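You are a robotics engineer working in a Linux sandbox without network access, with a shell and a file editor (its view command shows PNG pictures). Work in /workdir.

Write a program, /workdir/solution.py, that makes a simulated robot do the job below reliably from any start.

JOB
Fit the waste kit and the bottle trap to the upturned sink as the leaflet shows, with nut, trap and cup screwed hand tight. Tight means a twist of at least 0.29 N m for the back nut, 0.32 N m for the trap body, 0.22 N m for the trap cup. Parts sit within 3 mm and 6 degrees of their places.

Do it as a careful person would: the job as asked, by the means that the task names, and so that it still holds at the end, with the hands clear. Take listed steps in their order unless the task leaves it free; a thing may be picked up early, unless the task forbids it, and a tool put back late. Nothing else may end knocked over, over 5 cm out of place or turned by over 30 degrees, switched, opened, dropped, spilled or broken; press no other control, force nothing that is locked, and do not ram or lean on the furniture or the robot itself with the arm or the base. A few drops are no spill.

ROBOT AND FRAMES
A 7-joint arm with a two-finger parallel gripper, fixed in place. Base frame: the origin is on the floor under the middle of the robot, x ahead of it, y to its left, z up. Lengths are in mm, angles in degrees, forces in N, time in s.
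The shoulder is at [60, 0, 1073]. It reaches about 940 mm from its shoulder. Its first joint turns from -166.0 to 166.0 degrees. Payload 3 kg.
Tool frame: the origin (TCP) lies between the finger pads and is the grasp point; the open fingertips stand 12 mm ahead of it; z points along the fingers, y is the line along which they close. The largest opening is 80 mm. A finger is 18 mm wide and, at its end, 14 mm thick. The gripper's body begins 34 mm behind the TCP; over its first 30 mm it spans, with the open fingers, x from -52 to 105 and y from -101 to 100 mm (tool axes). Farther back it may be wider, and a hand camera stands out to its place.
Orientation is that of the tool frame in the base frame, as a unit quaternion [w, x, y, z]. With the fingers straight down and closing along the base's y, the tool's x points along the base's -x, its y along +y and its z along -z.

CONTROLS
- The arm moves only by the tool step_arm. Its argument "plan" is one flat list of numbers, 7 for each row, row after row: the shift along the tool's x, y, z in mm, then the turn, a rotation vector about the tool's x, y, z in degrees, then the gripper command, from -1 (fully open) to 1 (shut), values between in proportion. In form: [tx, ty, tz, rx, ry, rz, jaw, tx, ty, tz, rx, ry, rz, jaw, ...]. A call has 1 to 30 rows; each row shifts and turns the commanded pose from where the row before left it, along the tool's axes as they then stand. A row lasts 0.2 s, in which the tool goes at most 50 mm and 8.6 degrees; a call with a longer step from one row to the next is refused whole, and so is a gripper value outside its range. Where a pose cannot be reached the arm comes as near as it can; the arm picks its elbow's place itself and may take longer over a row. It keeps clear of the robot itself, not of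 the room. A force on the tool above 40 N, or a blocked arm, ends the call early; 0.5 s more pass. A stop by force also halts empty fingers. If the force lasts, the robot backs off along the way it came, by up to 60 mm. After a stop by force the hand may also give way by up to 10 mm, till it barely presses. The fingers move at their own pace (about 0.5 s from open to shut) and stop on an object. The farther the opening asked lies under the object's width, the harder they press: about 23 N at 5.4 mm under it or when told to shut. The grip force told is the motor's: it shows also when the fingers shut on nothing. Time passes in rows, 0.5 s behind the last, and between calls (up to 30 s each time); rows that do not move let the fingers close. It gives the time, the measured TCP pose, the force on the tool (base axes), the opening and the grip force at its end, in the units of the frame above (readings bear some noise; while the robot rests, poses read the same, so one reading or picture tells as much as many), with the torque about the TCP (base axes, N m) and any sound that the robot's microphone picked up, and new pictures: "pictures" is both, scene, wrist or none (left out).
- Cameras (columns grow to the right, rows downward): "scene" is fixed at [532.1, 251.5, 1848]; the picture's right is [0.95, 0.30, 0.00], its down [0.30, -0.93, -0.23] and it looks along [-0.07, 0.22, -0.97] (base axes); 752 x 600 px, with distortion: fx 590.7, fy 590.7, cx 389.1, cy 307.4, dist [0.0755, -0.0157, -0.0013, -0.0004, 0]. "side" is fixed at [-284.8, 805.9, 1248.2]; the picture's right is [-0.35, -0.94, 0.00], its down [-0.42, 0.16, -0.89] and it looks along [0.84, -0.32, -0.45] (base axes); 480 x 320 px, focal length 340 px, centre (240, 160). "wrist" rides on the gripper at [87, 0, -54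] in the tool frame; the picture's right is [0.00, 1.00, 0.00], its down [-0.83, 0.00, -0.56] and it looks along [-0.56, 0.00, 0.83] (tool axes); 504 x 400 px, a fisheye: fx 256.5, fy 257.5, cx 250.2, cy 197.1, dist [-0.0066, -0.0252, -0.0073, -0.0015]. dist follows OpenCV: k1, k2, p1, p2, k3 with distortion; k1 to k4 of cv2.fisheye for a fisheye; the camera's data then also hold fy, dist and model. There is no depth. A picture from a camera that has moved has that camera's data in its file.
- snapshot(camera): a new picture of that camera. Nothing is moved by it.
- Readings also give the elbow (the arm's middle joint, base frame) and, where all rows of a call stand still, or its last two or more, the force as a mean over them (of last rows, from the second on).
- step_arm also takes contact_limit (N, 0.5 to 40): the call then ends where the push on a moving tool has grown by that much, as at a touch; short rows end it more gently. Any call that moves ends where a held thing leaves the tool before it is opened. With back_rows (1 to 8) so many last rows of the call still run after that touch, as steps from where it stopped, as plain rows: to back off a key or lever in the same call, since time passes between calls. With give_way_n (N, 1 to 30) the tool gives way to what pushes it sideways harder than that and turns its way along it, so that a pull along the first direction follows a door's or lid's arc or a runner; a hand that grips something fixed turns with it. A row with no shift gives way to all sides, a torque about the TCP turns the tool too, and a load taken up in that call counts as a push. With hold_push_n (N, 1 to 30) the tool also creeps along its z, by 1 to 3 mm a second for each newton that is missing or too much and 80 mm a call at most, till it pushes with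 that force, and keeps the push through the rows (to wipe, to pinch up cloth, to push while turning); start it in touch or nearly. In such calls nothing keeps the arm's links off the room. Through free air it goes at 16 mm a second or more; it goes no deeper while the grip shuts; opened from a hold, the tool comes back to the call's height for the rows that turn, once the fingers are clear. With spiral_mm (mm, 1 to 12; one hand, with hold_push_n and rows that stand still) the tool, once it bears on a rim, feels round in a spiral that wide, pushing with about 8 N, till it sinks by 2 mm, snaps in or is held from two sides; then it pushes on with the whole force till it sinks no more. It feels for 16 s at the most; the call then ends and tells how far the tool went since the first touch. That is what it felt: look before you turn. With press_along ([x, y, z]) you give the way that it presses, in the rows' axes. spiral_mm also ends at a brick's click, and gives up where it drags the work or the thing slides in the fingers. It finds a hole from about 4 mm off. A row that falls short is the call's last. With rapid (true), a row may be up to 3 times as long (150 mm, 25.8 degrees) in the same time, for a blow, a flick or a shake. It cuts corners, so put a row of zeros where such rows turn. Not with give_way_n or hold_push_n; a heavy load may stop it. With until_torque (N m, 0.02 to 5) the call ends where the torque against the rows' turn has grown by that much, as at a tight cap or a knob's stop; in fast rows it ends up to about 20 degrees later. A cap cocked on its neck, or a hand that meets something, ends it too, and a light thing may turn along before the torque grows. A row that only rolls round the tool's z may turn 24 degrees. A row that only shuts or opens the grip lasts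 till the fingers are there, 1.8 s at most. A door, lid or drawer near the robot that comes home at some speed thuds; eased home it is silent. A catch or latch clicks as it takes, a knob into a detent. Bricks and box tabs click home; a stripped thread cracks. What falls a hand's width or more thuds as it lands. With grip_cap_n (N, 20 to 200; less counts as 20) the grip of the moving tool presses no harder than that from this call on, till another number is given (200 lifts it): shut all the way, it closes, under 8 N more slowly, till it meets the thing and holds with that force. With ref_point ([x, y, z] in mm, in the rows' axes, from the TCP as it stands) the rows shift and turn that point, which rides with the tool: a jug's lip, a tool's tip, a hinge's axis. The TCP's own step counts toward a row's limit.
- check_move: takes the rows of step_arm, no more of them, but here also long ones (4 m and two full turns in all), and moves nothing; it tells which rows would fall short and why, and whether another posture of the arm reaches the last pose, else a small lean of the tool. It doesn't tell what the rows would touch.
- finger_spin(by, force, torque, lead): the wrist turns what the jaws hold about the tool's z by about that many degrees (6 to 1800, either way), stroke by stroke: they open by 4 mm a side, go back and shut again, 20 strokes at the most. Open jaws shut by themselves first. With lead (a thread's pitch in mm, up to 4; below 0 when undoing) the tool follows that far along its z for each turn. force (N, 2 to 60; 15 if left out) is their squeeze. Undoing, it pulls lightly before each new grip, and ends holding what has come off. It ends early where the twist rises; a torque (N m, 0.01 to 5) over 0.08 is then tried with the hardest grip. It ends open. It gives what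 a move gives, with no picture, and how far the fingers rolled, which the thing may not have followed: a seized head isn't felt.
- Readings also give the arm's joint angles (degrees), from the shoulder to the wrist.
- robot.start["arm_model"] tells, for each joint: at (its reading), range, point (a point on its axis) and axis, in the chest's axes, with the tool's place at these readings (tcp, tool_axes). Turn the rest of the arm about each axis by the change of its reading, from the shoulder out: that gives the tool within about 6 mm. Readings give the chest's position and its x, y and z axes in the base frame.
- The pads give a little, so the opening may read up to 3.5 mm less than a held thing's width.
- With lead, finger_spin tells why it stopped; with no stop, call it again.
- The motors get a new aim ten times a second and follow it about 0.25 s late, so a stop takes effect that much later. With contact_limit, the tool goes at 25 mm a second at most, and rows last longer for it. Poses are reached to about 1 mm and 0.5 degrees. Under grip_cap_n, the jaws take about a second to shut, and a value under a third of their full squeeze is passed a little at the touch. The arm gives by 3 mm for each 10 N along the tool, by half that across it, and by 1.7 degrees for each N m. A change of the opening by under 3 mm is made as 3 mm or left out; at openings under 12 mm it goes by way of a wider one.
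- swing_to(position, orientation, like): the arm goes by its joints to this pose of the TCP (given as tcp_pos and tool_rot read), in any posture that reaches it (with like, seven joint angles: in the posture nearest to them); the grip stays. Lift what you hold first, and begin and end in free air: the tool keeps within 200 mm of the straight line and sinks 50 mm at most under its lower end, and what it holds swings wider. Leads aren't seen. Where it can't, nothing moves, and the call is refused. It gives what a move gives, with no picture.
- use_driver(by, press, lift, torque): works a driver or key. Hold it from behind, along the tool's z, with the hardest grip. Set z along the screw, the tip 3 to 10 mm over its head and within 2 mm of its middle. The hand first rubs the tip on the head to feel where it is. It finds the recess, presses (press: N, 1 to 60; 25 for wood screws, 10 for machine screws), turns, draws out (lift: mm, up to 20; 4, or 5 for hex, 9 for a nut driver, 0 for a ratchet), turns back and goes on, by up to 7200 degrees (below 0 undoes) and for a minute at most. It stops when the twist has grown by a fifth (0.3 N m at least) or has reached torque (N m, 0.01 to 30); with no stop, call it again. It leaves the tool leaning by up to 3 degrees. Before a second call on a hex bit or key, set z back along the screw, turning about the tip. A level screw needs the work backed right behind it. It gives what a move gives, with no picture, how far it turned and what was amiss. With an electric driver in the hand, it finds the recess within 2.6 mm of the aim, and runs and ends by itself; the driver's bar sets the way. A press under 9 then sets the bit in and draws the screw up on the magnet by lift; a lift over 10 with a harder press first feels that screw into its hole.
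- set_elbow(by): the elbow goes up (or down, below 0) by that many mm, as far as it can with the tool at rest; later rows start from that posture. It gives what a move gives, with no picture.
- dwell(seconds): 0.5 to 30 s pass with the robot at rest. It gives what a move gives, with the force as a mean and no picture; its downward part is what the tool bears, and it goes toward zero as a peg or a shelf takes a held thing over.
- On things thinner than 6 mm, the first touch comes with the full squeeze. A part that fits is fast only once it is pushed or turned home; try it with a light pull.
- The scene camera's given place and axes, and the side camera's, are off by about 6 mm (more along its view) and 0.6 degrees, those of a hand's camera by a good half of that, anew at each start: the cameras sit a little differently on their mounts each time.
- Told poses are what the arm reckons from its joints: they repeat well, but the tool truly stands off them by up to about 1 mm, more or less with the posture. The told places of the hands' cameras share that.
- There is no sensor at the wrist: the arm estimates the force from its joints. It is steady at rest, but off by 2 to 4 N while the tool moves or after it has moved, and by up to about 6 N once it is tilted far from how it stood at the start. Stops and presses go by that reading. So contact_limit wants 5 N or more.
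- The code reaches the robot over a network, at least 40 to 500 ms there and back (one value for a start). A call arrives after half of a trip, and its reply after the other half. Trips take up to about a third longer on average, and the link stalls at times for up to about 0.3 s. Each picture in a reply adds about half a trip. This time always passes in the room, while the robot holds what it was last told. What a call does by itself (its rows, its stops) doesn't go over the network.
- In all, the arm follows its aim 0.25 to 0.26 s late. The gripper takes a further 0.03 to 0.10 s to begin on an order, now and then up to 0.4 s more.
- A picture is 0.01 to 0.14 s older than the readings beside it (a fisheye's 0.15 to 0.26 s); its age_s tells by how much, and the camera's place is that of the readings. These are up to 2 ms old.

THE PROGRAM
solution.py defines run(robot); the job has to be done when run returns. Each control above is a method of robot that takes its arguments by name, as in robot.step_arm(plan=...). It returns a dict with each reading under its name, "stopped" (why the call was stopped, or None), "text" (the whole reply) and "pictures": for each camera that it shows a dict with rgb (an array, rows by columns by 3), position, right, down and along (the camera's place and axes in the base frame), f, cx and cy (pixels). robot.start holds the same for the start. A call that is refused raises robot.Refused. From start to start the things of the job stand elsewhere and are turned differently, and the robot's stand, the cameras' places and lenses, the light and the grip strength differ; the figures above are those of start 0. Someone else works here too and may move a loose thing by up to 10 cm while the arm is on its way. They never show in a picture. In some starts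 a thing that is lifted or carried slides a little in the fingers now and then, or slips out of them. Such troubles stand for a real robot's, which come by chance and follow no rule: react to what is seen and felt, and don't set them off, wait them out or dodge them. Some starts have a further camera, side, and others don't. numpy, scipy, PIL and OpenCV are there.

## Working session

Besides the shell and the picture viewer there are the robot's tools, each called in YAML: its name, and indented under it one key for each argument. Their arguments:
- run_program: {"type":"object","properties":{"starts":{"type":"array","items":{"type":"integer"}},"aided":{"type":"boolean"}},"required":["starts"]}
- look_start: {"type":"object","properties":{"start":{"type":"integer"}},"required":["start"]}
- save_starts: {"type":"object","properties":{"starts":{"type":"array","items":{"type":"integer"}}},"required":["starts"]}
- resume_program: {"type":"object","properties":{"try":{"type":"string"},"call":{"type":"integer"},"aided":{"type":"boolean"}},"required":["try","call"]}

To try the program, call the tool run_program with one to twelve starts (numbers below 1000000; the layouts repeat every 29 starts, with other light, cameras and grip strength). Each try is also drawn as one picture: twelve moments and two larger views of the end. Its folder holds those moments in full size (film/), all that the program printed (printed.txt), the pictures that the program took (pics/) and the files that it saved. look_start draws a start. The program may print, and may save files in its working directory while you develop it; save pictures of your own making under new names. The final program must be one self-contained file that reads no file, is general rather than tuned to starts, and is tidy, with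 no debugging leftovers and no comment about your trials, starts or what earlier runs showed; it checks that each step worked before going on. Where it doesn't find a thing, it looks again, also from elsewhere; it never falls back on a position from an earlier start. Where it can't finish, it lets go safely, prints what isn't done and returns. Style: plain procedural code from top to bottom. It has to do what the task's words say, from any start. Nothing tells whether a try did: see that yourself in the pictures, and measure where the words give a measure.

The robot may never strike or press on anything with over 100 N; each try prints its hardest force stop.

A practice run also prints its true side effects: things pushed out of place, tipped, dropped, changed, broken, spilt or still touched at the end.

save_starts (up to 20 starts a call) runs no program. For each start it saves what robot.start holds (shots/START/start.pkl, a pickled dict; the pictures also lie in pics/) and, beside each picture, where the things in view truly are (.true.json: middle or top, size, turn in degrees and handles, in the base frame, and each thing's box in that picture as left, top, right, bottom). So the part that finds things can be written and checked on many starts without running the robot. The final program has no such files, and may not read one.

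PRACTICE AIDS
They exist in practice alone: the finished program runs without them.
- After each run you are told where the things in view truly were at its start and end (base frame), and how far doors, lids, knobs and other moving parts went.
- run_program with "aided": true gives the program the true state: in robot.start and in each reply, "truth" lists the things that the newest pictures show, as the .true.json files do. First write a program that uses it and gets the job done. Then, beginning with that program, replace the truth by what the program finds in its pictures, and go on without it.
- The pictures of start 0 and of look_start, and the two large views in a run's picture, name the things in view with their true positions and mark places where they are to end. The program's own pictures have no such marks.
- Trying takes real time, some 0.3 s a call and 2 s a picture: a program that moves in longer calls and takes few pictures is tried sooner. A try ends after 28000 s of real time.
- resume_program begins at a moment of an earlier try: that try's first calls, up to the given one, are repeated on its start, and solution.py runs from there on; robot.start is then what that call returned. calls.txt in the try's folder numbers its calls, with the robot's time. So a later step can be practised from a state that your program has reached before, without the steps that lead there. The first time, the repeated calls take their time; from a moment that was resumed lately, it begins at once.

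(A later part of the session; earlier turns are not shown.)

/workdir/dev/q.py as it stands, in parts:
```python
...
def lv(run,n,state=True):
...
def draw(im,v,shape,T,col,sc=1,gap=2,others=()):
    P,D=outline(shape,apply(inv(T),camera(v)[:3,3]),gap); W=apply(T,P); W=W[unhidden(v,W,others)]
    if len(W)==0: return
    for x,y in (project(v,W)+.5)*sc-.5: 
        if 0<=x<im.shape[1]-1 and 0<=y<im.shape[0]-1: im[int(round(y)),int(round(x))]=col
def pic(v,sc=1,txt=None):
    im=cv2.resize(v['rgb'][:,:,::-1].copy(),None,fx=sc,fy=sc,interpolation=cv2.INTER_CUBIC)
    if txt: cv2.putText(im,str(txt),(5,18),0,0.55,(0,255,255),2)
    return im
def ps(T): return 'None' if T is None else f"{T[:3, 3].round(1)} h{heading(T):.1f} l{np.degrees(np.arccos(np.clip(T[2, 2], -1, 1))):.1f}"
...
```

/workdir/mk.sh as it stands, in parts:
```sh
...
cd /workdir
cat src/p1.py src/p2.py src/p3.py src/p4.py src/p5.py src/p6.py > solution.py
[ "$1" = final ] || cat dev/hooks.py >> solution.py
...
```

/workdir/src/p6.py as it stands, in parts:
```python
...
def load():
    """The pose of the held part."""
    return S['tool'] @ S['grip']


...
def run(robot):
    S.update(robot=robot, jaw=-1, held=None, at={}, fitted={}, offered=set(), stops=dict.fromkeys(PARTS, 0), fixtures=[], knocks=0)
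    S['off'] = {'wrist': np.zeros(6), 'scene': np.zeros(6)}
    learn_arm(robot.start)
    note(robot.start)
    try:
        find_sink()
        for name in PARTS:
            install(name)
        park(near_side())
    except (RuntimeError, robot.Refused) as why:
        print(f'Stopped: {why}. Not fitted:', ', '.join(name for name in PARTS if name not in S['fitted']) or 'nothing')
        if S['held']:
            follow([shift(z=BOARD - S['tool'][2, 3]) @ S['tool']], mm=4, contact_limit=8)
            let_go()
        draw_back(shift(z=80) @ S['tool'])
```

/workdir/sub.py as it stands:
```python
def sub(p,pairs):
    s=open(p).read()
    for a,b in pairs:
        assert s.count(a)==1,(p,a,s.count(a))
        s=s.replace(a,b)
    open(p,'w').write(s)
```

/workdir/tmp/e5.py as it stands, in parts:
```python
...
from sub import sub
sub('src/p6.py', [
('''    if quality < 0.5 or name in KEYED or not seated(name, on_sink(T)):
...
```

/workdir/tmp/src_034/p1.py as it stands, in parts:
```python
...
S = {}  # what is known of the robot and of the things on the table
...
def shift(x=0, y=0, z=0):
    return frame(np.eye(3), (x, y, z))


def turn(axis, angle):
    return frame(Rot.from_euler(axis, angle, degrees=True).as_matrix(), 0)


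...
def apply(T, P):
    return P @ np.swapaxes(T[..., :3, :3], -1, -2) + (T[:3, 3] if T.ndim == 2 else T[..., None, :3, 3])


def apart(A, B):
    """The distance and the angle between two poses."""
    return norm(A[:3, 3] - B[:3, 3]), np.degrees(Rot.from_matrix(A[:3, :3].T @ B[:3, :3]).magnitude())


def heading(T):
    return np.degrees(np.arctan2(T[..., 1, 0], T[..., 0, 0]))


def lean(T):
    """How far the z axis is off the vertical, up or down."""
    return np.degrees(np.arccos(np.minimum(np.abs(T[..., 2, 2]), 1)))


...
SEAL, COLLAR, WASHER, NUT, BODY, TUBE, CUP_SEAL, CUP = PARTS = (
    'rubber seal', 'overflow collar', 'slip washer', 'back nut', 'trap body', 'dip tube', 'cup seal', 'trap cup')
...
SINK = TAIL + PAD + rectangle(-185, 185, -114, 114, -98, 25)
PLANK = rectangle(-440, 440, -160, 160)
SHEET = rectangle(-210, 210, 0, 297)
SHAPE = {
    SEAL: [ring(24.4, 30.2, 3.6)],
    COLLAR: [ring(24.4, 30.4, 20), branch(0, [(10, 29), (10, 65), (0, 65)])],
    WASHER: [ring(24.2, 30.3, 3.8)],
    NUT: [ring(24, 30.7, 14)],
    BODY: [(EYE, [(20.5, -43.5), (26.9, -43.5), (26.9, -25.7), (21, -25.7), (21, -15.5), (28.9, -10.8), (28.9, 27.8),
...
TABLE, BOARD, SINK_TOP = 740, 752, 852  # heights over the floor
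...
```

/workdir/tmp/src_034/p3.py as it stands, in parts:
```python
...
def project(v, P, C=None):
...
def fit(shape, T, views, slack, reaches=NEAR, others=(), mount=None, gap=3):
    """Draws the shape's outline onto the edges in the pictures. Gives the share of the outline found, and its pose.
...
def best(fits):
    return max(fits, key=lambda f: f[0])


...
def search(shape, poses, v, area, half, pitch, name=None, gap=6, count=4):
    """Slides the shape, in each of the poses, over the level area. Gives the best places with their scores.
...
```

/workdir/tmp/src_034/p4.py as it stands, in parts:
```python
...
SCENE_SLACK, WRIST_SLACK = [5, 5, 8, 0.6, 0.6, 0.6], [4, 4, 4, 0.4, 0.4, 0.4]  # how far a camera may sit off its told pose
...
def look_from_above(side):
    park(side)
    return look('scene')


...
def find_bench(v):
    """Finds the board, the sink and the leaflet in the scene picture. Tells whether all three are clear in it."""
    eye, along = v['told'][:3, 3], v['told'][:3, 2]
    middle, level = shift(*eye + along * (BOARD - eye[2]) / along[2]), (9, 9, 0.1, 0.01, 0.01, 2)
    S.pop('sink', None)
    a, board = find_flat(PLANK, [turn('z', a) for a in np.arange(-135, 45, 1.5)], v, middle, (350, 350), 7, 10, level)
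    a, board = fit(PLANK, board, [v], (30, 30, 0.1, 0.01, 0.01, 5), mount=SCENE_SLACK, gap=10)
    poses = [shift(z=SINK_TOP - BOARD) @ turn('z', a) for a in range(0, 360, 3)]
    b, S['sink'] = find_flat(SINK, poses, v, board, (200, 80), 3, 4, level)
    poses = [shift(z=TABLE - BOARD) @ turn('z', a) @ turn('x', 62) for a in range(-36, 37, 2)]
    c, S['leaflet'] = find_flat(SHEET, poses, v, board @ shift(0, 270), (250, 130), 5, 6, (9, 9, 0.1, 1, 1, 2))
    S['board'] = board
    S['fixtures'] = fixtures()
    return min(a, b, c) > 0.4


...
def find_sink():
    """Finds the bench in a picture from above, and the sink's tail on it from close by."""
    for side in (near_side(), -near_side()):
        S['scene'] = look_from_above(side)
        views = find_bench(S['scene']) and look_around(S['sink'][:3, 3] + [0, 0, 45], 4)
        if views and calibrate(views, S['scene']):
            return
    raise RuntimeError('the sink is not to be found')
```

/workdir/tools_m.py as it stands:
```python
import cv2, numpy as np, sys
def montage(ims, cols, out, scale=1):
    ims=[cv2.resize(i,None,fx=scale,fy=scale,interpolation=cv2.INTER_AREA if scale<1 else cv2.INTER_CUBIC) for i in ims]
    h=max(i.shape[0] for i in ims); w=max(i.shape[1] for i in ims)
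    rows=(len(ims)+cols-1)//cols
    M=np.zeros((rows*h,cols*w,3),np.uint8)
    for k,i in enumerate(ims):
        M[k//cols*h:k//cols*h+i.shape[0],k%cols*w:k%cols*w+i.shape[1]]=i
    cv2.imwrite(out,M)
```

```bash
cd /workdir; cat runs/035_start171/log.txt | cut -c1-200; head -50 runs/035_start170/log.txt | cut -c1-220
```

```text
    37 c15   calibrate False [390.8 352.1 852. ] h135.1 l0.0 [11.6  5.8  1.1 -0.2  0.4  0. ] v5
    94 c32   calibrate False [316.9 544.7 852. ] h-45.4 l0.0 [-7.4 -4.   2.   0.5 -0.1 -0. ] v10
   100 c33   END []
    42 c16   calibrate True [459.7 473.2 852. ] h-45.0 l0.0 [ 3.6 -0.4 -0.3 -0.1  0.3  0.1] v5
    57 c20    locate rubber seal q0.79 [219.  586.3 761.1] h-44.9 l0.0 err [-0.  -0.7 -0.9] y-45.0 t0 v7
    69 c24    locate overflow collar q0.79 [227.8 808.1 761.3] h-107.0 l0.0 err [ 0.7 -0.6 -0.7] y-108.0 t0 v9
    83 c29    locate slip washer q0.9 [289.8 656.7 761.6] h-44.9 l0.0 err [-0.2 -1.3 -0.4] y-45.0 t0 v11
    94 c33    locate back nut q0.77 [103.3 630.1 758.7] h-44.9 l0.0 err [ 0.3 -0.9 -0.3] y-107.0 t0 v13
   156 c44    locate trap body q0.74 [769.6 293.2 781.1] h142.8 l86.9 err [ 0.5 -0.7 -0.8] y143.0 t86 v17
   171 c48    locate dip tube q0.96 [802.6 224.9 789.6] h-44.9 l0.0 err [-0.4 -1.1  0.6] y11.0 t0 v19
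   183 c52    locate cup seal q0.82 [579.5 225.5 761.5] h-44.9 l0.0 err [-0.5 -0.5 -0.5] y-45.0 t0 v21
   196 c57    locate trap cup q0.69 [409.2 263.3 777.1] h-44.9 l0.0 err [ 0.2 -0.7  0.1] y-99.0 t0 v23
   196 c57    plan rubber seal tilt8 lean8 m50 room4.1 z8 v23
   212 c62     creep left 0.0  v24
   216 c65     check_grip s0.73 w6.8 [ -8.  -32.3  13.6] h-90.3 l173.3 err [10.7  1.9 -5.6] y-45.0 t0 v25
   225 c68    check_grip s0.87 w6.8 [ -8.  -32.3  13.6] h-90.3 l173.3 err [ 3.1 10.1 -6.7] y15.0 t2 v26
   225 c68    find_stack s0.75 [459.2 473.7 852. ] h-45.0 l0.0 TRUE [462.0, 471.0, 835.0] y-45.0 t0 v26
   228 c70    check_grip s0.89 w6.8 [ -8.  -32.3  13.6] h-90.3 l173.3 err [ 2.7  9.8 -6.2] y15.0 t2 v27
   235 c75    let_go [ -6.9 -32.6  81.5] F[0.7, 1.7, 0.3] v27
   236 c76    rise [ -7.  -32.3  97.2] v27
   258 c85     find_stack s0.79 [459.7 473.1 852. ] h-45.1 l0.0 TRUE [462.0, 471.0, 835.0] y-45.0 t0 v30
   258 c85    inspect rubber seal q0.46 None TRUE [458.0, 465.0, 908.0] y5.0 t52 v30
   700 c215   locate rubber seal q0.5 [289.5 657.1 760.4] h-44.9 l0.0 err [-168.5  192.1 -147.6] y5.0 t52 v89
   718 c220   locate overflow collar q0.78 [227.7 808.8 761.3] h-107.3 l0.0 err [ 0.5  0.2 -0.7] y-108.0 t0 v91
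   732 c225   locate slip washer q0.86 [289.7 656.9 761.6] h-44.9 l0.0 err [-0.3 -1.1 -0.4] y-45.0 t0 v93
   743 c229   locate back nut q0.82 [103.2 630.  759.1] h-44.9 l0.0 err [ 0.2 -1.   0.1] y-107.0 t0 v95
   762 c234   locate trap body q0.68 [769.2 293.3 781.7] h142.8 l86.8 err [ 0.2 -0.5 -0.2] y143.0 t86 v97
   778 c238   locate dip tube q0.93 [802.6 224.9 789.5] h-44.9 l0.0 err [-0.4 -1.1  0.5] y11.0 t0 v99
   791 c243   locate cup seal q0.82 [579.7 225.4 761.9] h-44.9 l0.0 err [-0.3 -0.6 -0.1] y-45.0 t0 v101
   804 c249   locate trap cup q0.67 [409.2 263.2 777.6] h-44.9 l0.0 err [ 0.2 -0.8  0.6] y-99.0 t0 v103
   804 c249   plan rubber seal tilt0 lean0 m47 room3.4 z7 v103
   823 c256    creep left 0.0  v104
   827 c259    check_grip s0.79 w6.8 [ 0.2 26.8  6.5] h90.2 l179.9 err [-169.7  191.5 -122.5] y5.0 t52 v105
   838 c262   check_grip s0.79 w6.8 [ 0.2 26.8  6.5] h90.2 l179.9 err [-9.9 51.3 33.1] y5.0 t52 v106
   838 c262   find_stack s0.62 [459.6 473.4 852. ] h-45.1 l0.0 TRUE [462.0, 471.0, 835.0] y-45.0 t0 v106
   842 c264   check_grip s0.88 w6.8 [ 0.2 26.8  6.5] h90.2 l179.9 err [ 1.5  9.1 32.4] y5.0 t52 v107
   849 c269   let_go [13.4 23.5 83.1] F[0.8, 1.0, 0.6] v107
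   852 c271   rise [13.3 23.8 97.5] v107
   871 c278    find_stack s0.76 [459.7 473.1 852. ] h-45.2 l0.0 TRUE [462.0, 471.0, 835.0] y-45.0 t0 v110
   871 c278   inspect rubber seal q0.46 None TRUE [458.0, 464.0, 907.0] y5.0 t53 v110
  1306 c407   locate rubber seal q0.44 [471.4 442.1 868.1] h-107.5 l102.7 err [ 13.4 -21.9 -38.9] y5.0 t53 v165
  1320 c411   locate overflow collar q0.71 [227.9 808.4 761.5] h-107.3 l0.0 err [ 0.7 -0.3 -0.5] y-108.0 t0 v167
  1362 c423   locate slip washer q0.89 [445.5 410.8 857.3] h-44.9 l7.1 err [-0.5 -0.2 -0.7] y153.0 t173 v172
  1375 c427   locate back nut q0.71 [103.1 630.2 758.8] h-44.9 l0.0 err [ 0.1 -0.8 -0.2] y-107.0 t0 v174
  1393 c432   locate trap body q0.64 [769.1 293.4 781.3] h142.6 l86.1 err [ 0.1 -0.4 -0.7] y143.0 t86 v176
  1409 c437   locate dip tube q0.93 [802.6 225.1 789.3] h-44.9 l0.0 err [-0.4 -0.9  0.3] y11.0 t0 v178
  1421 c441   locate cup seal q0.9 [579.8 225.6 761.9] h-44.9 l0.0 err [-0.2 -0.4 -0.1] y-45.0 t0 v180
  1432 c445   locate trap cup q0.67 [409.4 263.2 777.6] h-44.9 l0.0 err [ 0.4 -0.8  0.6] y-99.0 t0 v182
  1432 c445   plan rubber seal NO GRASP {} v182
  1432 c445   plan slip washer tilt15 lean22 m26 room2.2 z12 -> [340.  20.] up lean15 v182
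  1448 c450    creep left 0.0  v183
  1452 c453    check_grip s0.81 w4.6 [  6.6 -27.4  12.9] h-75.5 l158.1 err [1.  0.5 0.4] y138.0 t177 v184
  1460 c455   check_grip s0.79 w4.6 [  6.4 -27.3  13.1] h-75.3 l158.4 err [ 0.7  0.  -0.7] y138.0 t179 v185
```

```bash
cd /workdir && cat > tmp/a.py <<'E'
exec(open('/workdir/dev/q.py').read())
ims=[]
for n in (1,6):
    v=lv('035_start171',n); ims.append(pic(v,1,n))
for n in (7,8,9,10):
    v=lv('035_start171',n); ims.append(pic(v,1,n))
cv2.imwrite('tmp/m1.png',np.hstack(ims[:2]))
cv2.imwrite('tmp/m2.png',np.vstack([np.hstack(ims[2:4]),np.hstack(ims[4:6])]))
E
python tmp/a.py
```

```text
(no output)
```

View /workdir/tmp/m1.png

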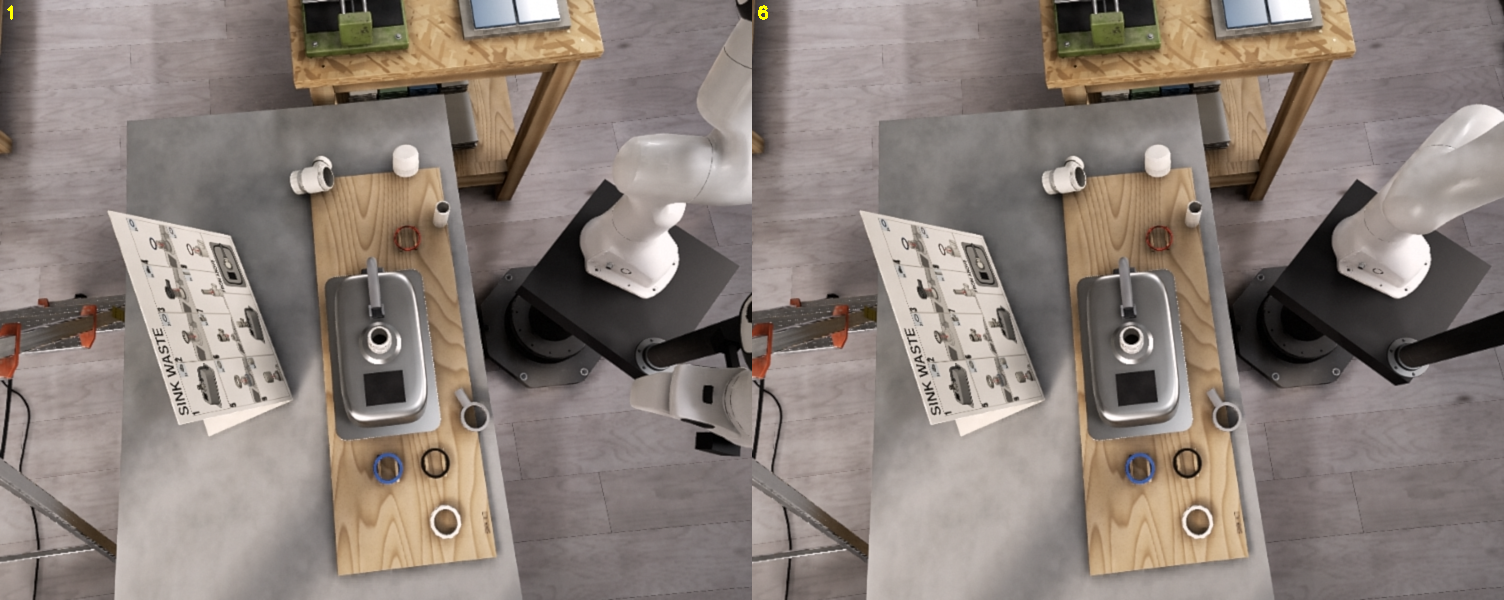

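View /workdir/tmp/m2.png

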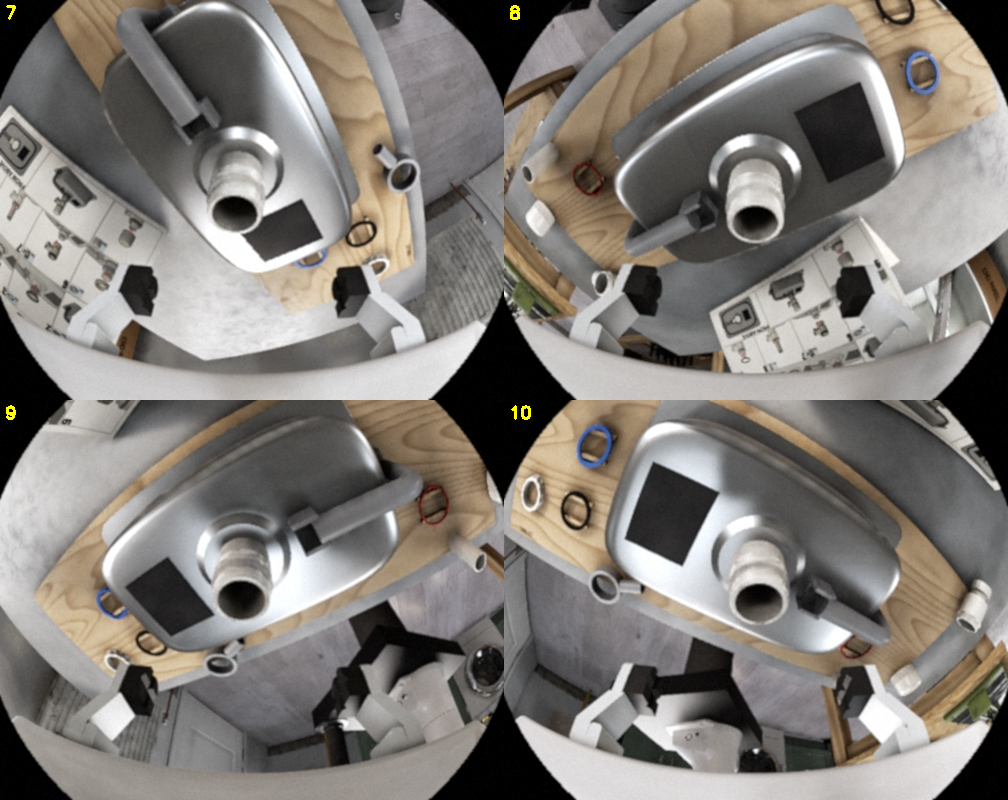

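```bash
cd /workdir && cat > tmp/a.py <<'E'
exec(open('/workdir/dev/q.py').read())
for n in (1,6):
    v=lv('035_start171',n); S['off']={'wrist':np.zeros(6),'scene':np.zeros(6)}
    eye, along = v['told'][:3, 3], v['told'][:3, 2]
    middle, level = shift(*eye + along * (BOARD - eye[2]) / along[2]), (9, 9, 0.1, 0.01, 0.01, 2)
    S.pop('sink',None)
    found = search(PLANK, [turn('z', a) for a in np.arange(-135, 45, 1.5)], v, middle, (350, 350), 7, gap=20, count=6)
    for s,T in found:
        q,U=fit(PLANK,T,[v],level,gap=10); print(n,round(s,2),ps(T),round(q,2),ps(U))
    print(find_bench(v),ps(S['board']),ps(S['sink']),ps(S['leaflet']),S['off'])
    poses = [shift(z=SINK_TOP - BOARD) @ turn('z', a) for a in range(0, 360, 3)]
    print(fit(SINK,S['sink'],[v],level,gap=4)[0], fit(SHEET,S['leaflet'],[v],level,gap=6)[0])
E
python tmp/a.py
```

```text
1 0.75 [284.3 523.1 752. ] h-45.0 l0.0 0.55 [288.3 516.8 752. ] h-45.0 l0.0
1 0.74 [270.3 516.1 752. ] h-46.5 l0.0 0.35 [273.  510.4 752. ] h-47.7 l0.0
1 0.7 [396.3 376.1 752. ] h-46.5 l0.0 0.26 [403.2 369.  752. ] h-46.4 l0.0
1 0.69 [438.3 327.1 752. ] h-45.0 l0.0 0.63 [434.7 323.4 752. ] h-45.0 l0.0
1 0.67 [452.3 334.1 752. ] h-49.5 l0.0 0.34 [454.1 332.6 752. ] h-48.4 l0.0
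1 0.66 [494.3 292.1 752. ] h-46.5 l0.0 0.34 [500.7 303.3 752. ] h-45.7 l0.0
True [450.5 305.8 752. ] h-45.1 l0.0 [400.5 344.6 852. ] h134.9 l0.0 [586.9 637.6 740. ] h-27.8 l58.4 {'wrist': array([0., 0., 0., 0., 0., 0.]), 'scene': array([ 0.03,  0.25, -4.07,  0.67, -0.08,  0.03])}
0.4567669172932331 0.9416666666666667
6 0.74 [277.3 509.1 752. ] h-46.5 l0.0 0.32 [273.6 510.4 752. ] h-47.6 l0.0
6 0.71 [263.3 516.1 752. ] h-42.0 l0.0 0.33 [271.3 515.  752. ] h-42.6 l0.0
6 0.7 [396.3 376.1 752. ] h-46.5 l0.0 0.28 [403.5 369.2 752. ] h-46.5 l0.0
6 0.66 [438.3 327.1 752. ] h-48.0 l0.0 0.28 [440.3 325.2 752. ] h-46.9 l0.0
6 0.66 [452.3 334.1 752. ] h-49.5 l0.0 0.35 [454.9 333.2 752. ] h-48.6 l0.0
6 0.66 [494.3 285.1 752. ] h-46.5 l0.0 0.26 [489.3 279.3 752. ] h-46.6 l0.0
False [454.8 331.9 752. ] h-48.3 l0.0 [397.2 349.6 852. ] h134.8 l0.0 [576.5 646.3 740. ] h-27.7 l59.0 {'wrist': array([0., 0., 0., 0., 0., 0.]), 'scene': array([-0.02, -0.06, -0.81,  0.04, -0.03,  0.01])}
0.45300751879699247 0.9875
```

```bash
cd /workdir && python - <<'E'
from sub import sub
sub('src/p4.py',[
('''    """Finds the board, the sink and the leaflet in the scene picture. Tells whether all three are clear in it."""
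    eye, along = v['told'][:3, 3], v['told'][:3, 2]
    middle, level = shift(*eye + along * (BOARD - eye[2]) / along[2]), (9, 9, 0.1, 0.01, 0.01, 2)
    S.pop('sink', None)
    a, board = find_flat(PLANK, [turn('z', a) for a in np.arange(-135, 45, 1.5)], v, middle, (350, 350), 7, 10, level)
    a, board = fit(PLANK, board, [v], (30, 30, 0.1, 0.01, 0.01, 5), mount=SCENE_SLACK, gap=10)
    poses = [shift(z=SINK_TOP - BOARD) @ turn('z', a) for a in range(0, 360, 3)]
    b, S['sink'] = find_flat(SINK, poses, v, board, (200, 80), 3, 4, level)
''','''    """Finds the sink, the board and the leaflet in the scene picture. Tells whether all three are clear in it."""
    eye, along = v['told'][:3, 3], v['told'][:3, 2]
    middle, level = shift(*eye + along * (SINK_TOP - eye[2]) / along[2]), (9, 9, 0.1, 0.01, 0.01, 2)
    S.pop('sink', None)
    a, S['sink'] = find_flat(SINK, [turn('z', a) for a in range(0, 360, 3)], v, middle, (350, 350), 3, 4, level)
    poses = [shift(z=BOARD - SINK_TOP) @ turn('z', a) for a in np.arange(-9, 10, 1.5)]
    board = find_flat(PLANK, poses, v, S['sink'] @ shift(0, -30), (60, 25), 4, 10, level)[1]
    b, board = fit(PLANK, board, [v], (30, 30, 0.1, 0.01, 0.01, 5), mount=SCENE_SLACK, gap=10)
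'''),
('''        S['scene'] = look_from_above(side)
        views = find_bench''','''        S['scene'], S['off'] = look_from_above(side), {'wrist': np.zeros(6), 'scene': np.zeros(6)}
        views = find_bench'''),
])
sub('src/p6.py',[("""    S['off'] = {'wrist': np.zeros(6), 'scene': np.zeros(6)}
""","")])
E
cat > dev/t18.py <<'E'
exec(open('/workdir/dev/q.py').read())
seen=set(); rows=[]
for f in sorted(glob.glob('/workdir/runs/0[23]*/v001.pkl')):
    run=f.split('/')[-2]; st=run.split('start')[-1]
    if st in seen: continue
    try: d=pickle.load(open(f,'rb'))
    except Exception: continue
    if 'png' not in d or d['hand']: continue
    seen.add(st); rows.append(run)
for run in rows[int(sys.argv[1])::2]:
    v=lv(run,1,False); S.clear(); S['off']={'wrist':np.zeros(6),'scene':np.zeros(6)}
    t0=time.time(); Q=[]
    ff=find_flat
    def find_flat(shape, poses, v, area, half, pitch, gap, slack):
        found = search(shape, poses, v, area, half, pitch, gap=2 * gap, count=6)
        fits=[fit(shape, T, [v], slack, gap=gap) for _, T in found]; b=best(fits)
        Q.append((round(float(b[0]),2),round(float(max([0]+[q for q,T in fits if apart(T,b[1])[0]>20 or apart(T,b[1])[1]>10])),2)))
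        if shape is SINK: Q.append((b[1][:2,3]-area[:2,3]).round())
        return b
    ok=find_bench(v); find_flat=ff
    b=fit(PLANK,S['board'],[v],[.01]*6,(1.5,),gap=10)[0]
    tr=v['truth'].get('upturned sink')
    print(run,ok,*Q,f'b{b:.2f}',(S['sink'][:2,3]-tr['centre'][:2]).round() if tr else '',round(heading(S['sink'])),(inv(S['board'])@S['sink'])[:2,3].round(),(inv(S['board'])@S['leaflet'])[:2,3].round(),f'{time.time()-t0:.0f}s',flush=True)
E
export OMP_NUM_THREADS=1; (python dev/t18.py 0 > tmp/o0.txt 2>&1 & python dev/t18.py 1 > tmp/o1.txt 2>&1; wait); cat tmp/o0.txt tmp/o1.txt | sort | cut -c5-
```

```text
start87 True (0.81, 0.7) [ 15. 100.] (0.89, 0.74) (0.83, 0.37) b0.93  -45 [-1. 33.] [149. 271.] 2s
start88 True (0.77, 0.64) [46. 66.] (0.74, 0.55) (0.78, 0.49) b0.91  -45 [ 1. 30.] [-51. 266.] 2s
start91 True (0.77, 0.66) [ 1. 40.] (0.82, 0.69) (0.83, 0.61) b0.95  -44 [ 0. 23.] [ 88. 253.] 2s
start96 True (0.75, 0.66) [ 41. 147.] (0.63, 0.47) (0.7, 0.43) b0.97  -45 [10. 28.] [-48. 275.] 2s
start109 True (0.83, 0.71) [  8. 111.] (0.75, 0.55) (0.8, 0.49) b0.90  -45 [ 8. 30.] [117. 268.] 2s
start110 True (0.69, 0.55) [28. 92.] (0.85, 0.67) (0.81, 0.36) b0.85  -46 [-2. 28.] [-45. 223.] 2s
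start111 True (0.77, 0.64) [56. 36.] (0.64, 0.45) (0.76, 0.58) b0.93  -45 [-1. 19.] [-116.  266.] 2s
start113 True (0.82, 0.72) [-29.  85.] (0.7, 0.58) (0.95, 0.36) b0.90  -45 [ 2. 24.] [115. 295.] 2s
start115 True (0.78, 0.65) [ 94. 121.] (0.8, 0.68) (0.77, 0.38) b0.95  -45 [ 1. 36.] [  9. 277.] 2s
start116 True (0.75, 0.63) [ 17. 116.] (0.92, 0.63) (0.93, 0.37) b0.92  -46 [-4. 34.] [148. 271.] 2s
start120 True (0.8, 0.69) [ 7. 72.] (0.95, 0.7) (0.78, 0.57) b0.97  -45 [ 0. 40.] [ 87. 252.] 2s
start95 True (0.78, 0.66) [61. 96.] (0.93, 0.66) (0.98, 0.38) b0.92  -45 [ 1. 30.] [-45. 250.] 2s
start98 True (0.75, 0.64) [51. 39.] (0.95, 0.69) (0.85, 0.38) b0.95  -45 [-0. 36.] [-112.  245.] 2s
start99 True (0.65, 0.5) [15. 24.] (0.55, 0.46) (0.91, 0.45) b0.85  -45 [ 0. 32.] [ 94. 292.] 2s
start121 True (0.81, 0.68) [16. -6.] (0.58, 0.48) (0.62, 0.55) b0.92  -45 [-5. 26.] [-115.  253.] 2s
start122 True (0.69, 0.58) [12. 77.] (0.7, 0.59) (0.87, 0.45) b0.95  -45 [ 6. 18.] [-70. 229.] 2s
start123 True (0.81, 0.68) [31. 42.] (0.88, 0.7) (0.92, 0.53) b0.93  -45 [-1. 37.] [-10. 296.] 2s
start125 True (0.79, 0.67) [ 54. 151.] (0.59, 0.41) (0.76, 0.52) b0.97  -45 [ 1. 22.] [-44. 271.] 2s
start126 True (0.83, 0.72) [37. 62.] (0.55, 0.35) (0.69, 0.58) b0.95  -45 [ 7. 28.] [ -6. 298.] 2s
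start127 True (0.79, 0.67) [59. 48.] (0.57, 0.45) (0.82, 0.53) b0.95  -45 [ 0. 44.] [-113.  245.] 2s
start128 True (0.78, 0.69) [  2. 122.] (0.71, 0.54) (0.88, 0.4) b0.90  -45 [ 0. 29.] [ 92. 291.] 2s
start129 True (0.73, 0.61) [40. 60.] (0.62, 0.42) (0.91, 0.5) b0.94  -45 [-2. 27.] [ 17. 252.] 2s
start130 True (0.82, 0.71) [ 28. 118.] (0.82, 0.69) (0.82, 0.59) b0.89  -45 [ 5. 34.] [ 69. 241.] 2s
start131 True (0.72, 0.6) [58. 82.] (0.62, 0.48) (0.72, 0.36) b0.93  -45 [-4. 22.] [-85. 227.] 2s
start132 True (0.77, 0.71) [ 5. 81.] (0.59, 0.38) (0.82, 0.59) b0.95  -45 [-5. 36.] [ 71. 267.] 2s
start133 True (0.75, 0.63) [ 6. 46.] (0.61, 0.45) (0.86, 0.29) b0.93  -44 [-1. 20.] [ 79. 246.] 2s
start134 True (0.78, 0.69) [46. 68.] (0.94, 0.69) (0.84, 0.58) b0.95  -45 [-3. 30.] [-122.  258.] 2s
start135 True (0.75, 0.63) [52. 88.] (0.85, 0.65) (0.87, 0.63) b0.93  -45 [ 3. 34.] [  2. 202.] 2s
start136 True (0.68, 0.58) [72. 54.] (0.58, 0.48) (0.93, 0.38) b0.93  -45 [ 2. 44.] [-110.  207.] 2s
start137 True (0.87, 0.76) [51. 46.] (0.92, 0.68) (0.88, 0.6) b0.91  -45 [ 4. 29.] [ 49. 283.] 2s
start138 True (0.78, 0.69) [ 11. 132.] (0.67, 0.49) (0.8, 0.4) b0.93  -45 [ 7. 26.] [120. 269.] 2s
start139 True (0.76, 0.64) [ 27. 109.] (0.9, 0.68) (0.85, 0.51) b0.89  -45 [-1. 32.] [-46. 225.] 2s
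start140 True (0.77, 0.64) [14. 49.] (0.62, 0.43) (0.68, 0.62) b0.97  -45 [-2. 25.] [-121.  256.] 2s
start141 True (0.83, 0.72) [38. 49.] (0.81, 0.67) (0.97, 0.62) b0.93  -44 [ 2. 38.] [-16. 273.] 2s
start142 True (0.85, 0.74) [-41. 120.] (0.91, 0.72) (0.75, 0.52) b0.91  -45 [-0. 33.] [114. 297.] 2s
start143 True (0.73, 0.6) [60. 22.] (0.61, 0.48) (0.78, 0.59) b0.89  -45 [-4. 45.] [-65. 250.] 2s
start144 True (0.82, 0.71) [ 67. 113.] (0.8, 0.68) (0.9, 0.36) b0.94  -45 [ 1. 26.] [  9. 277.] 2s
start145 True (0.77, 0.65) [-9. 78.] (0.71, 0.53) (0.85, 0.37) b0.92  -45 [ 3. 23.] [149. 271.] 2s
start146 True (0.76, 0.64) [50. 24.] (0.65, 0.51) (0.76, 0.53) b0.95  -44 [ 4. 34.] [-49. 271.] 2s
start147 True (0.82, 0.71) [-40. -16.] (0.69, 0.58) (0.62, 0.55) b0.90  -45 [ 3. 33.] [-137.  252.] 2s
start148 True (0.79, 0.67) [55. 50.] (0.95, 0.69) (0.81, 0.58) b0.94  -45 [ 2. 25.] [-126.  221.] 2s
start149 True (0.69, 0.58) [21. 70.] (0.93, 0.66) (0.68, 0.6) b0.92  -45 [ 0. 37.] [ 88. 256.] 2s
start150 True (0.75, 0.63) [-5. 69.] (0.6, 0.49) (0.78, 0.59) b0.90  -44 [ 7. 28.] [-121.  253.] 2s
start151 True (0.77, 0.65) [15. 51.] (0.9, 0.65) (0.81, 0.6) b0.91  -45 [-2. 33.] [-72. 230.] 2s
start152 True (0.81, 0.7) [48. 14.] (0.61, 0.5) (0.82, 0.51) b0.88  -45 [ 1. 28.] [-10. 294.] 2s
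start153 True (0.7, 0.58) [37. 34.] (0.79, 0.55) (0.76, 0.62) b0.95  -45 [-2. 28.] [-44. 254.] 2s
start154 True (0.81, 0.69) [ 57. 101.] (0.62, 0.47) (0.88, 0.45) b0.96  -45 [-2. 26.] [-45. 267.] 2s
start155 True (0.9, 0.79) [60. 61.] (0.85, 0.61) (0.79, 0.36) b0.94  -45 [ 1. 33.] [ -8. 291.] 2s
start156 True (0.8, 0.71) [39. 26.] (0.83, 0.68) (0.81, 0.35) b0.92  -46 [-5. 38.] [-113.  245.] 2s
start157 True (0.82, 0.73) [-7. 47.] (0.84, 0.64) (0.93, 0.43) b0.94  -44 [ 5. 35.] [ 93. 292.] 2s
start158 True (0.65, 0.54) [-7. 66.] (0.7, 0.55) (0.81, 0.49) b0.86  -45 [-8. 30.] [ 18. 253.] 2s
start159 True (0.77, 0.67) [ 4. 60.] (0.72, 0.58) (0.77, 0.43) b0.92  -45 [6. 7.] [ 69. 247.] 2s
start160 True (0.77, 0.66) [ 14. 100.] (0.72, 0.5) (0.72, 0.59) b0.97  -45 [ 2. 26.] [-89. 219.] 2s
start161 True (0.79, 0.71) [-43.  23.] (0.85, 0.68) (0.68, 0.58) b0.93  -46 [ 2. 29.] [ 75. 272.] 2s
start162 True (0.73, 0.61) [ -6. 131.] (0.64, 0.51) (0.82, 0.36) b0.92  -46 [-2. 39.] [ 79. 235.] 2s
start163 True (0.7, 0.56) [45. 58.] (0.88, 0.69) (0.7, 0.63) b0.93  -45 [ 9. 23.] [-110.  266.] 2s
start164 True (0.77, 0.65) [85. 81.] (0.81, 0.68) (0.97, 0.63) b0.95  -45 [ 5. 31.] [  5. 202.] 2s
start165 True (0.72, 0.6) [59. 43.] (0.86, 0.65) (0.95, 0.66) b0.87  -45 [ 1. 25.] [-115.  216.] 2s
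start166 True (0.74, 0.67) [32. 61.] (0.61, 0.5) (0.88, 0.6) b0.93  -45 [ 6. 34.] [ 49. 283.] 2s
start167 True (0.82, 0.7) [  3. 137.] (0.77, 0.53) (0.62, 0.58) b0.90  -45 [ 9. 20.] [187. 284.] 2s
start168 True (0.78, 0.68) [36. 89.] (0.65, 0.45) (0.79, 0.51) b0.90  -45 [ 2. 25.] [-44. 222.] 2s
start169 True (0.78, 0.64) [-3. 58.] (0.77, 0.62) (0.86, 0.52) b0.93  -45 [ 2. 23.] [-123.  264.] 2s
start170 True (0.76, 0.64) [-23.  -8.] (0.54, 0.41) (0.66, 0.53) b0.92  -45 [-2. 26.] [-12. 280.] 2s
start171 True (0.77, 0.65) [-31.  69.] (0.56, 0.4) (0.9, 0.46) b0.93  -45 [-4. 31.] [118. 296.] 2s
start172 True (0.7, 0.6) [39.  2.] (0.56, 0.43) (0.82, 0.4) b0.91  -45 [ 1. 39.] [-65. 249.] 2s
start173 True (0.76, 0.64) [ 68. 123.] (0.93, 0.71) (0.85, 0.38) b0.94  -45 [-3. 32.] [ 10. 278.] 2s
start174 True (0.73, 0.62) [-24.  43.] (0.79, 0.65) (0.76, 0.34) b0.89  -45 [ 1. 25.] [149. 271.] 2s
start175 True (0.79, 0.66) [51. 57.] (0.82, 0.68) (0.72, 0.58) b0.94  -45 [ 3. 29.] [-48. 274.] 2s
start176 True (0.8, 0.68) [ 58. -12.] (0.53, 0.37) (0.71, 0.61) b0.94  -45 [-7. 30.] [-139.  262.] 2s
start177 True (0.87, 0.75) [79. 21.] (0.94, 0.71) (0.56, 0.51) b0.93  -45 [ 2. 30.] [-121.  219.] 2s
start178 True (0.74, 0.62) [11. 46.] (0.72, 0.6) (0.81, 0.59) b0.95  -45 [-3. 36.] [ 89. 253.] 2s
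```

```bash
cd /workdir && python - <<'E'
from sub import sub
sub('src/p4.py',[
('''    a, S['sink'] = find_flat(SINK, [turn('z', a) for a in range(0, 360, 3)], v, middle, (350, 350), 3, 4, level)
    poses = [shift(z=BOARD - SINK_TOP) @ turn('z', a) for a in np.arange(-9, 10, 1.5)]
    board = find_flat(PLANK, poses, v, S['sink'] @ shift(0, -30), (60, 25), 4, 10, level)[1]
    b, board = fit(PLANK, board, [v], (30, 30, 0.1, 0.01, 0.01, 5), mount=SCENE_SLACK, gap=10)
    poses = [shift(z=TABLE - BOARD) @ turn('z', a) @ turn('x', 62) for a in range(-36, 37, 2)]
    c, S['leaflet'] = find_flat(SHEET, poses, v, board @ shift(0, 270), (250, 130), 5, 6, (9, 9, 0.1, 1, 1, 2))
    S['board'] = board
''','''    sink = find_flat(SINK, [turn('z', a) for a in range(0, 360, 3)], v, middle, (350, 350), 3, 4, level)[1]
    poses = [shift(z=BOARD - SINK_TOP) @ turn('z', a) for a in np.arange(-9, 10, 1.5)]
    board = find_flat(PLANK, poses, v, sink @ shift(0, -30), (60, 25), 4, 10, level)[1]
    a, S['board'] = fit(PLANK, board, [v], (30, 30, 0.1, 0.01, 0.01, 5), mount=SCENE_SLACK, gap=10)
    b, S['sink'] = find_flat(SINK, [turn('z', a) for a in range(-3, 4)], v, sink, (40, 40), 3, 4, level)
    poses = [shift(z=TABLE - BOARD) @ turn('z', a) @ turn('x', b) for a in range(-36, 37, 2) for b in (59, 62)]
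    c, S['leaflet'] = find_flat(SHEET, poses, v, S['board'] @ shift(0, 270), (250, 130), 5, 6, (9, 9, 0.1, 2, 2, 2))
'''),
('gap=2 * gap, count=6)','gap=2 * gap, count=12)')])
s=open('dev/t18.py').read()
s=s.replace('count=6','count=12').replace("        if shape is SINK: Q.append((b[1][:2,3]-area[:2,3]).round())\n","").replace("print(run,ok","print('%02d'%(int(run.split('start')[1])%29),run[9:],int(ok)").replace("(inv(S['board'])@S['leaflet'])[:2,3].round(),f'{time.time()-t0:.0f}s'","(inv(S['sink'])@S['leaflet'])[:2,3].round(),round(heading(S['leaflet'])),round(lean(S['leaflet']))").replace("*Q,","Q[0][0],Q[2][0],Q[3][0],").replace("round(heading(S['sink'])),","")
open('dev/t18.py','w').write(s)
E
export OMP_NUM_THREADS=1; (python dev/t18.py 0 > tmp/o0.txt 2>&1 & python dev/t18.py 1 > tmp/o1.txt 2>&1; wait); cat tmp/o0.txt tmp/o1.txt | sort | tr -d '[]' | sed 's/\. / /g; s/  */ /g'
```

```text
00 116 1 0.75 0.77 0.89 b0.92 1 29 147 242 -39 58
00 145 1 0.77 0.76 0.89 b0.92 -1 30 146 241 -39 57
00 174 1 0.73 0.77 0.78 b0.89 -0 30 147 241 -38 69
00 87 1 0.81 0.83 0.84 b0.93 0 31 150 240 -39 57
01 146 1 0.76 0.88 0.86 b0.95 -1 31 -49 235 -44 57
01 175 1 0.79 0.78 0.83 b0.94 0 32 -49 234 -44 57
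01 88 1 0.77 0.76 0.77 b0.91 -0 30 -52 236 -44 61
02 147 1 0.82 0.82 0.65 b0.90 -1 30 -149 221 -63 61
02 176 1 0.8 0.79 0.81 b0.94 -1 31 -137 228 -59 58
03 148 1 0.79 0.79 0.82 b0.94 -1 30 -126 190 -44 60
03 177 1 0.87 0.87 0.83 b0.93 -0 30 -127 184 -47 58
04 120 1 0.8 0.79 0.83 b0.97 1 31 88 221 -60 58
04 149 1 0.69 0.74 0.82 b0.92 1 32 86 220 -60 58
04 178 1 0.74 0.75 0.82 b0.93 0 30 88 223 -59 57
04 91 1 0.77 0.77 0.84 b0.95 -0 30 86 223 -59 57
05 121 1 0.81 0.82 0.84 b0.92 0 31 -121 216 -44 57
05 150 1 0.75 0.79 0.9 b0.90 0 30 -121 219 -43 57
06 122 1 0.69 0.76 0.93 b0.95 0 30 -72 199 -38 62
06 151 1 0.77 0.76 0.82 b0.91 1 31 -75 198 -38 57
07 123 1 0.81 0.85 0.92 b0.93 0 30 -11 266 -40 63
07 152 1 0.81 0.89 0.8 b0.88 -0 31 -11 263 -41 58
08 153 1 0.7 0.75 0.89 b0.95 1 30 -46 219 -59 58
08 95 1 0.78 0.78 0.95 b0.92 0 30 -46 220 -59 62
09 125 1 0.79 0.86 0.88 b0.97 2 30 -47 236 -35 57
09 154 1 0.81 0.82 0.89 b0.96 0 30 -46 237 -35 57
09 96 1 0.75 0.77 0.93 b0.97 1 31 -47 236 -36 57
10 126 1 0.83 0.81 0.87 b0.95 1 31 -11 262 -51 57
10 155 1 0.9 0.9 0.81 b0.94 0 30 -6 261 -52 58
11 127 1 0.79 0.82 0.82 b0.95 0 33 -113 213 -53 61
11 156 1 0.8 0.84 0.82 b0.92 -0 32 -114 212 -54 58
11 98 1 0.75 0.76 0.88 b0.95 -0 30 -114 214 -53 61
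12 128 1 0.78 0.88 0.88 b0.90 -1 30 93 261 -34 58
12 157 1 0.82 0.85 0.98 b0.94 -1 31 95 261 -34 61
12 99 1 0.65 0.73 0.9 b0.85 -1 30 96 261 -34 61
13 129 1 0.73 0.77 0.91 b0.94 -0 30 16 222 -43 61
13 158 1 0.65 0.71 0.81 b0.86 1 30 18 223 -43 61
14 130 1 0.82 0.78 0.82 b0.89 -0 32 69 209 -50 58
14 159 1 0.77 0.77 0.84 b0.92 -1 30 67 212 -50 58
15 131 1 0.72 0.76 0.68 b0.93 0 30 -86 197 -42 62
15 160 1 0.77 0.87 0.85 b0.97 0 31 -88 184 -42 58
16 132 1 0.77 0.81 0.82 b0.95 0 32 73 234 -52 57
16 161 1 0.79 0.82 0.79 b0.93 -0 31 71 236 -52 58
17 133 1 0.75 0.76 0.85 b0.93 1 31 79 204 -33 57
17 162 1 0.73 0.73 0.88 b0.92 1 31 78 204 -33 56
18 134 1 0.78 0.8 0.86 b0.95 -1 30 -123 227 -35 58
18 163 1 0.7 0.75 0.82 b0.93 -0 30 -118 228 -37 58
19 135 1 0.75 0.77 0.85 b0.93 0 29 7 172 -51 58
19 164 1 0.77 0.82 0.97 b0.95 1 30 5 172 -51 58
20 136 1 0.68 0.74 0.92 b0.86 0 33 -111 174 -42 61
20 165 1 0.72 0.72 0.85 b0.87 -1 31 -112 175 -42 57
21 137 1 0.87 0.86 0.9 b0.91 -1 30 50 252 -55 57
21 166 1 0.74 0.84 0.9 b0.93 0 31 49 252 -55 57
22 109 1 0.83 0.85 0.8 b0.90 0 30 119 239 -32 58
22 138 1 0.78 0.87 0.83 b0.93 1 31 115 237 -32 58
22 167 1 0.82 0.85 0.8 b0.90 -1 30 117 238 -32 58
23 110 1 0.69 0.71 0.85 b0.85 1 30 -46 193 -36 56
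23 139 1 0.76 0.76 0.9 b0.89 0 31 -45 193 -35 57
23 168 1 0.78 0.85 0.77 b0.90 -0 31 -46 201 -39 58
24 111 1 0.77 0.77 0.87 b0.93 0 30 -122 225 -47 57
24 140 1 0.77 0.78 0.86 b0.97 1 30 -119 225 -46 57
24 169 1 0.78 0.78 0.9 b0.93 -1 30 -119 226 -47 57
25 141 1 0.83 0.84 0.94 b0.93 0 31 -17 243 -45 62
25 170 1 0.76 0.79 0.87 b0.92 1 30 -15 244 -45 57
26 113 1 0.82 0.82 0.95 b0.90 -0 30 115 265 -28 62
26 142 1 0.85 0.85 0.86 b0.91 0 30 116 268 -28 57
26 171 1 0.77 0.87 0.91 b0.93 -0 30 119 265 -28 58
27 143 1 0.73 0.74 0.79 b0.83 1 32 -66 217 -44 57
27 172 1 0.7 0.78 0.82 b0.91 0 31 -67 218 -45 62
28 115 1 0.78 0.86 0.85 b0.95 -0 30 7 247 -54 58
28 144 1 0.82 0.84 0.89 b0.94 0 30 9 247 -54 58
28 173 1 0.76 0.76 0.94 b0.94 0 30 11 248 -54 57
```

```bash
cd /workdir && cat > tmp/a.py <<'E'
exec(open('/workdir/dev/q.py').read())
ims=[]
for n in (25,26,27,28,29,30):
    v=lv('035_start170',n); im=pic(v,2)
    t=v['truth'].get(SEAL)
    if n<28:
        v2=lv('035_start170',n+1); v=lv('035_start170',n)
        g=pickle.load(open('runs/035_start170/v026.pkl','rb'))['S']['grip']
        draw(im,v,SHAPE[SEAL],S['tool']@g,(0,255,255),2,4)
        if n==25: draw(im,v,SHAPE[SEAL],load(),(0,0,255),2,4); print(ps(S['grip']))
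        print(n,t['centre'],t['tilt'],apply(inv(S['tool']),np.array(t['centre'],float)))
    c=(project(v,np.array(t['centre'],float))*2).astype(int); c=np.clip(c,220,[1008-220,800-220])
    im=im[c[1]-220:c[1]+220,c[0]-220:c[0]+220].copy(); cv2.putText(im,str(n),(5,18),0,0.55,(0,255,255),2); ims.append(im)
cv2.imwrite('tmp/m2.png',np.vstack([np.hstack(ims[:3]),np.hstack(ims[3:6])]))
E
python tmp/a.py
```

```text
[ -0.1 -26.8   7.9] h-90.2 l172.4
25 [218.0, 587.0, 787.0] 0 [  0.15 -26.15   6.9 ]
26 [445.0, 506.0, 948.0] 2 [  0.16 -26.53   6.11]
27 [457.0, 465.0, 947.0] 2 [  0.1  -27.02   6.67]
```

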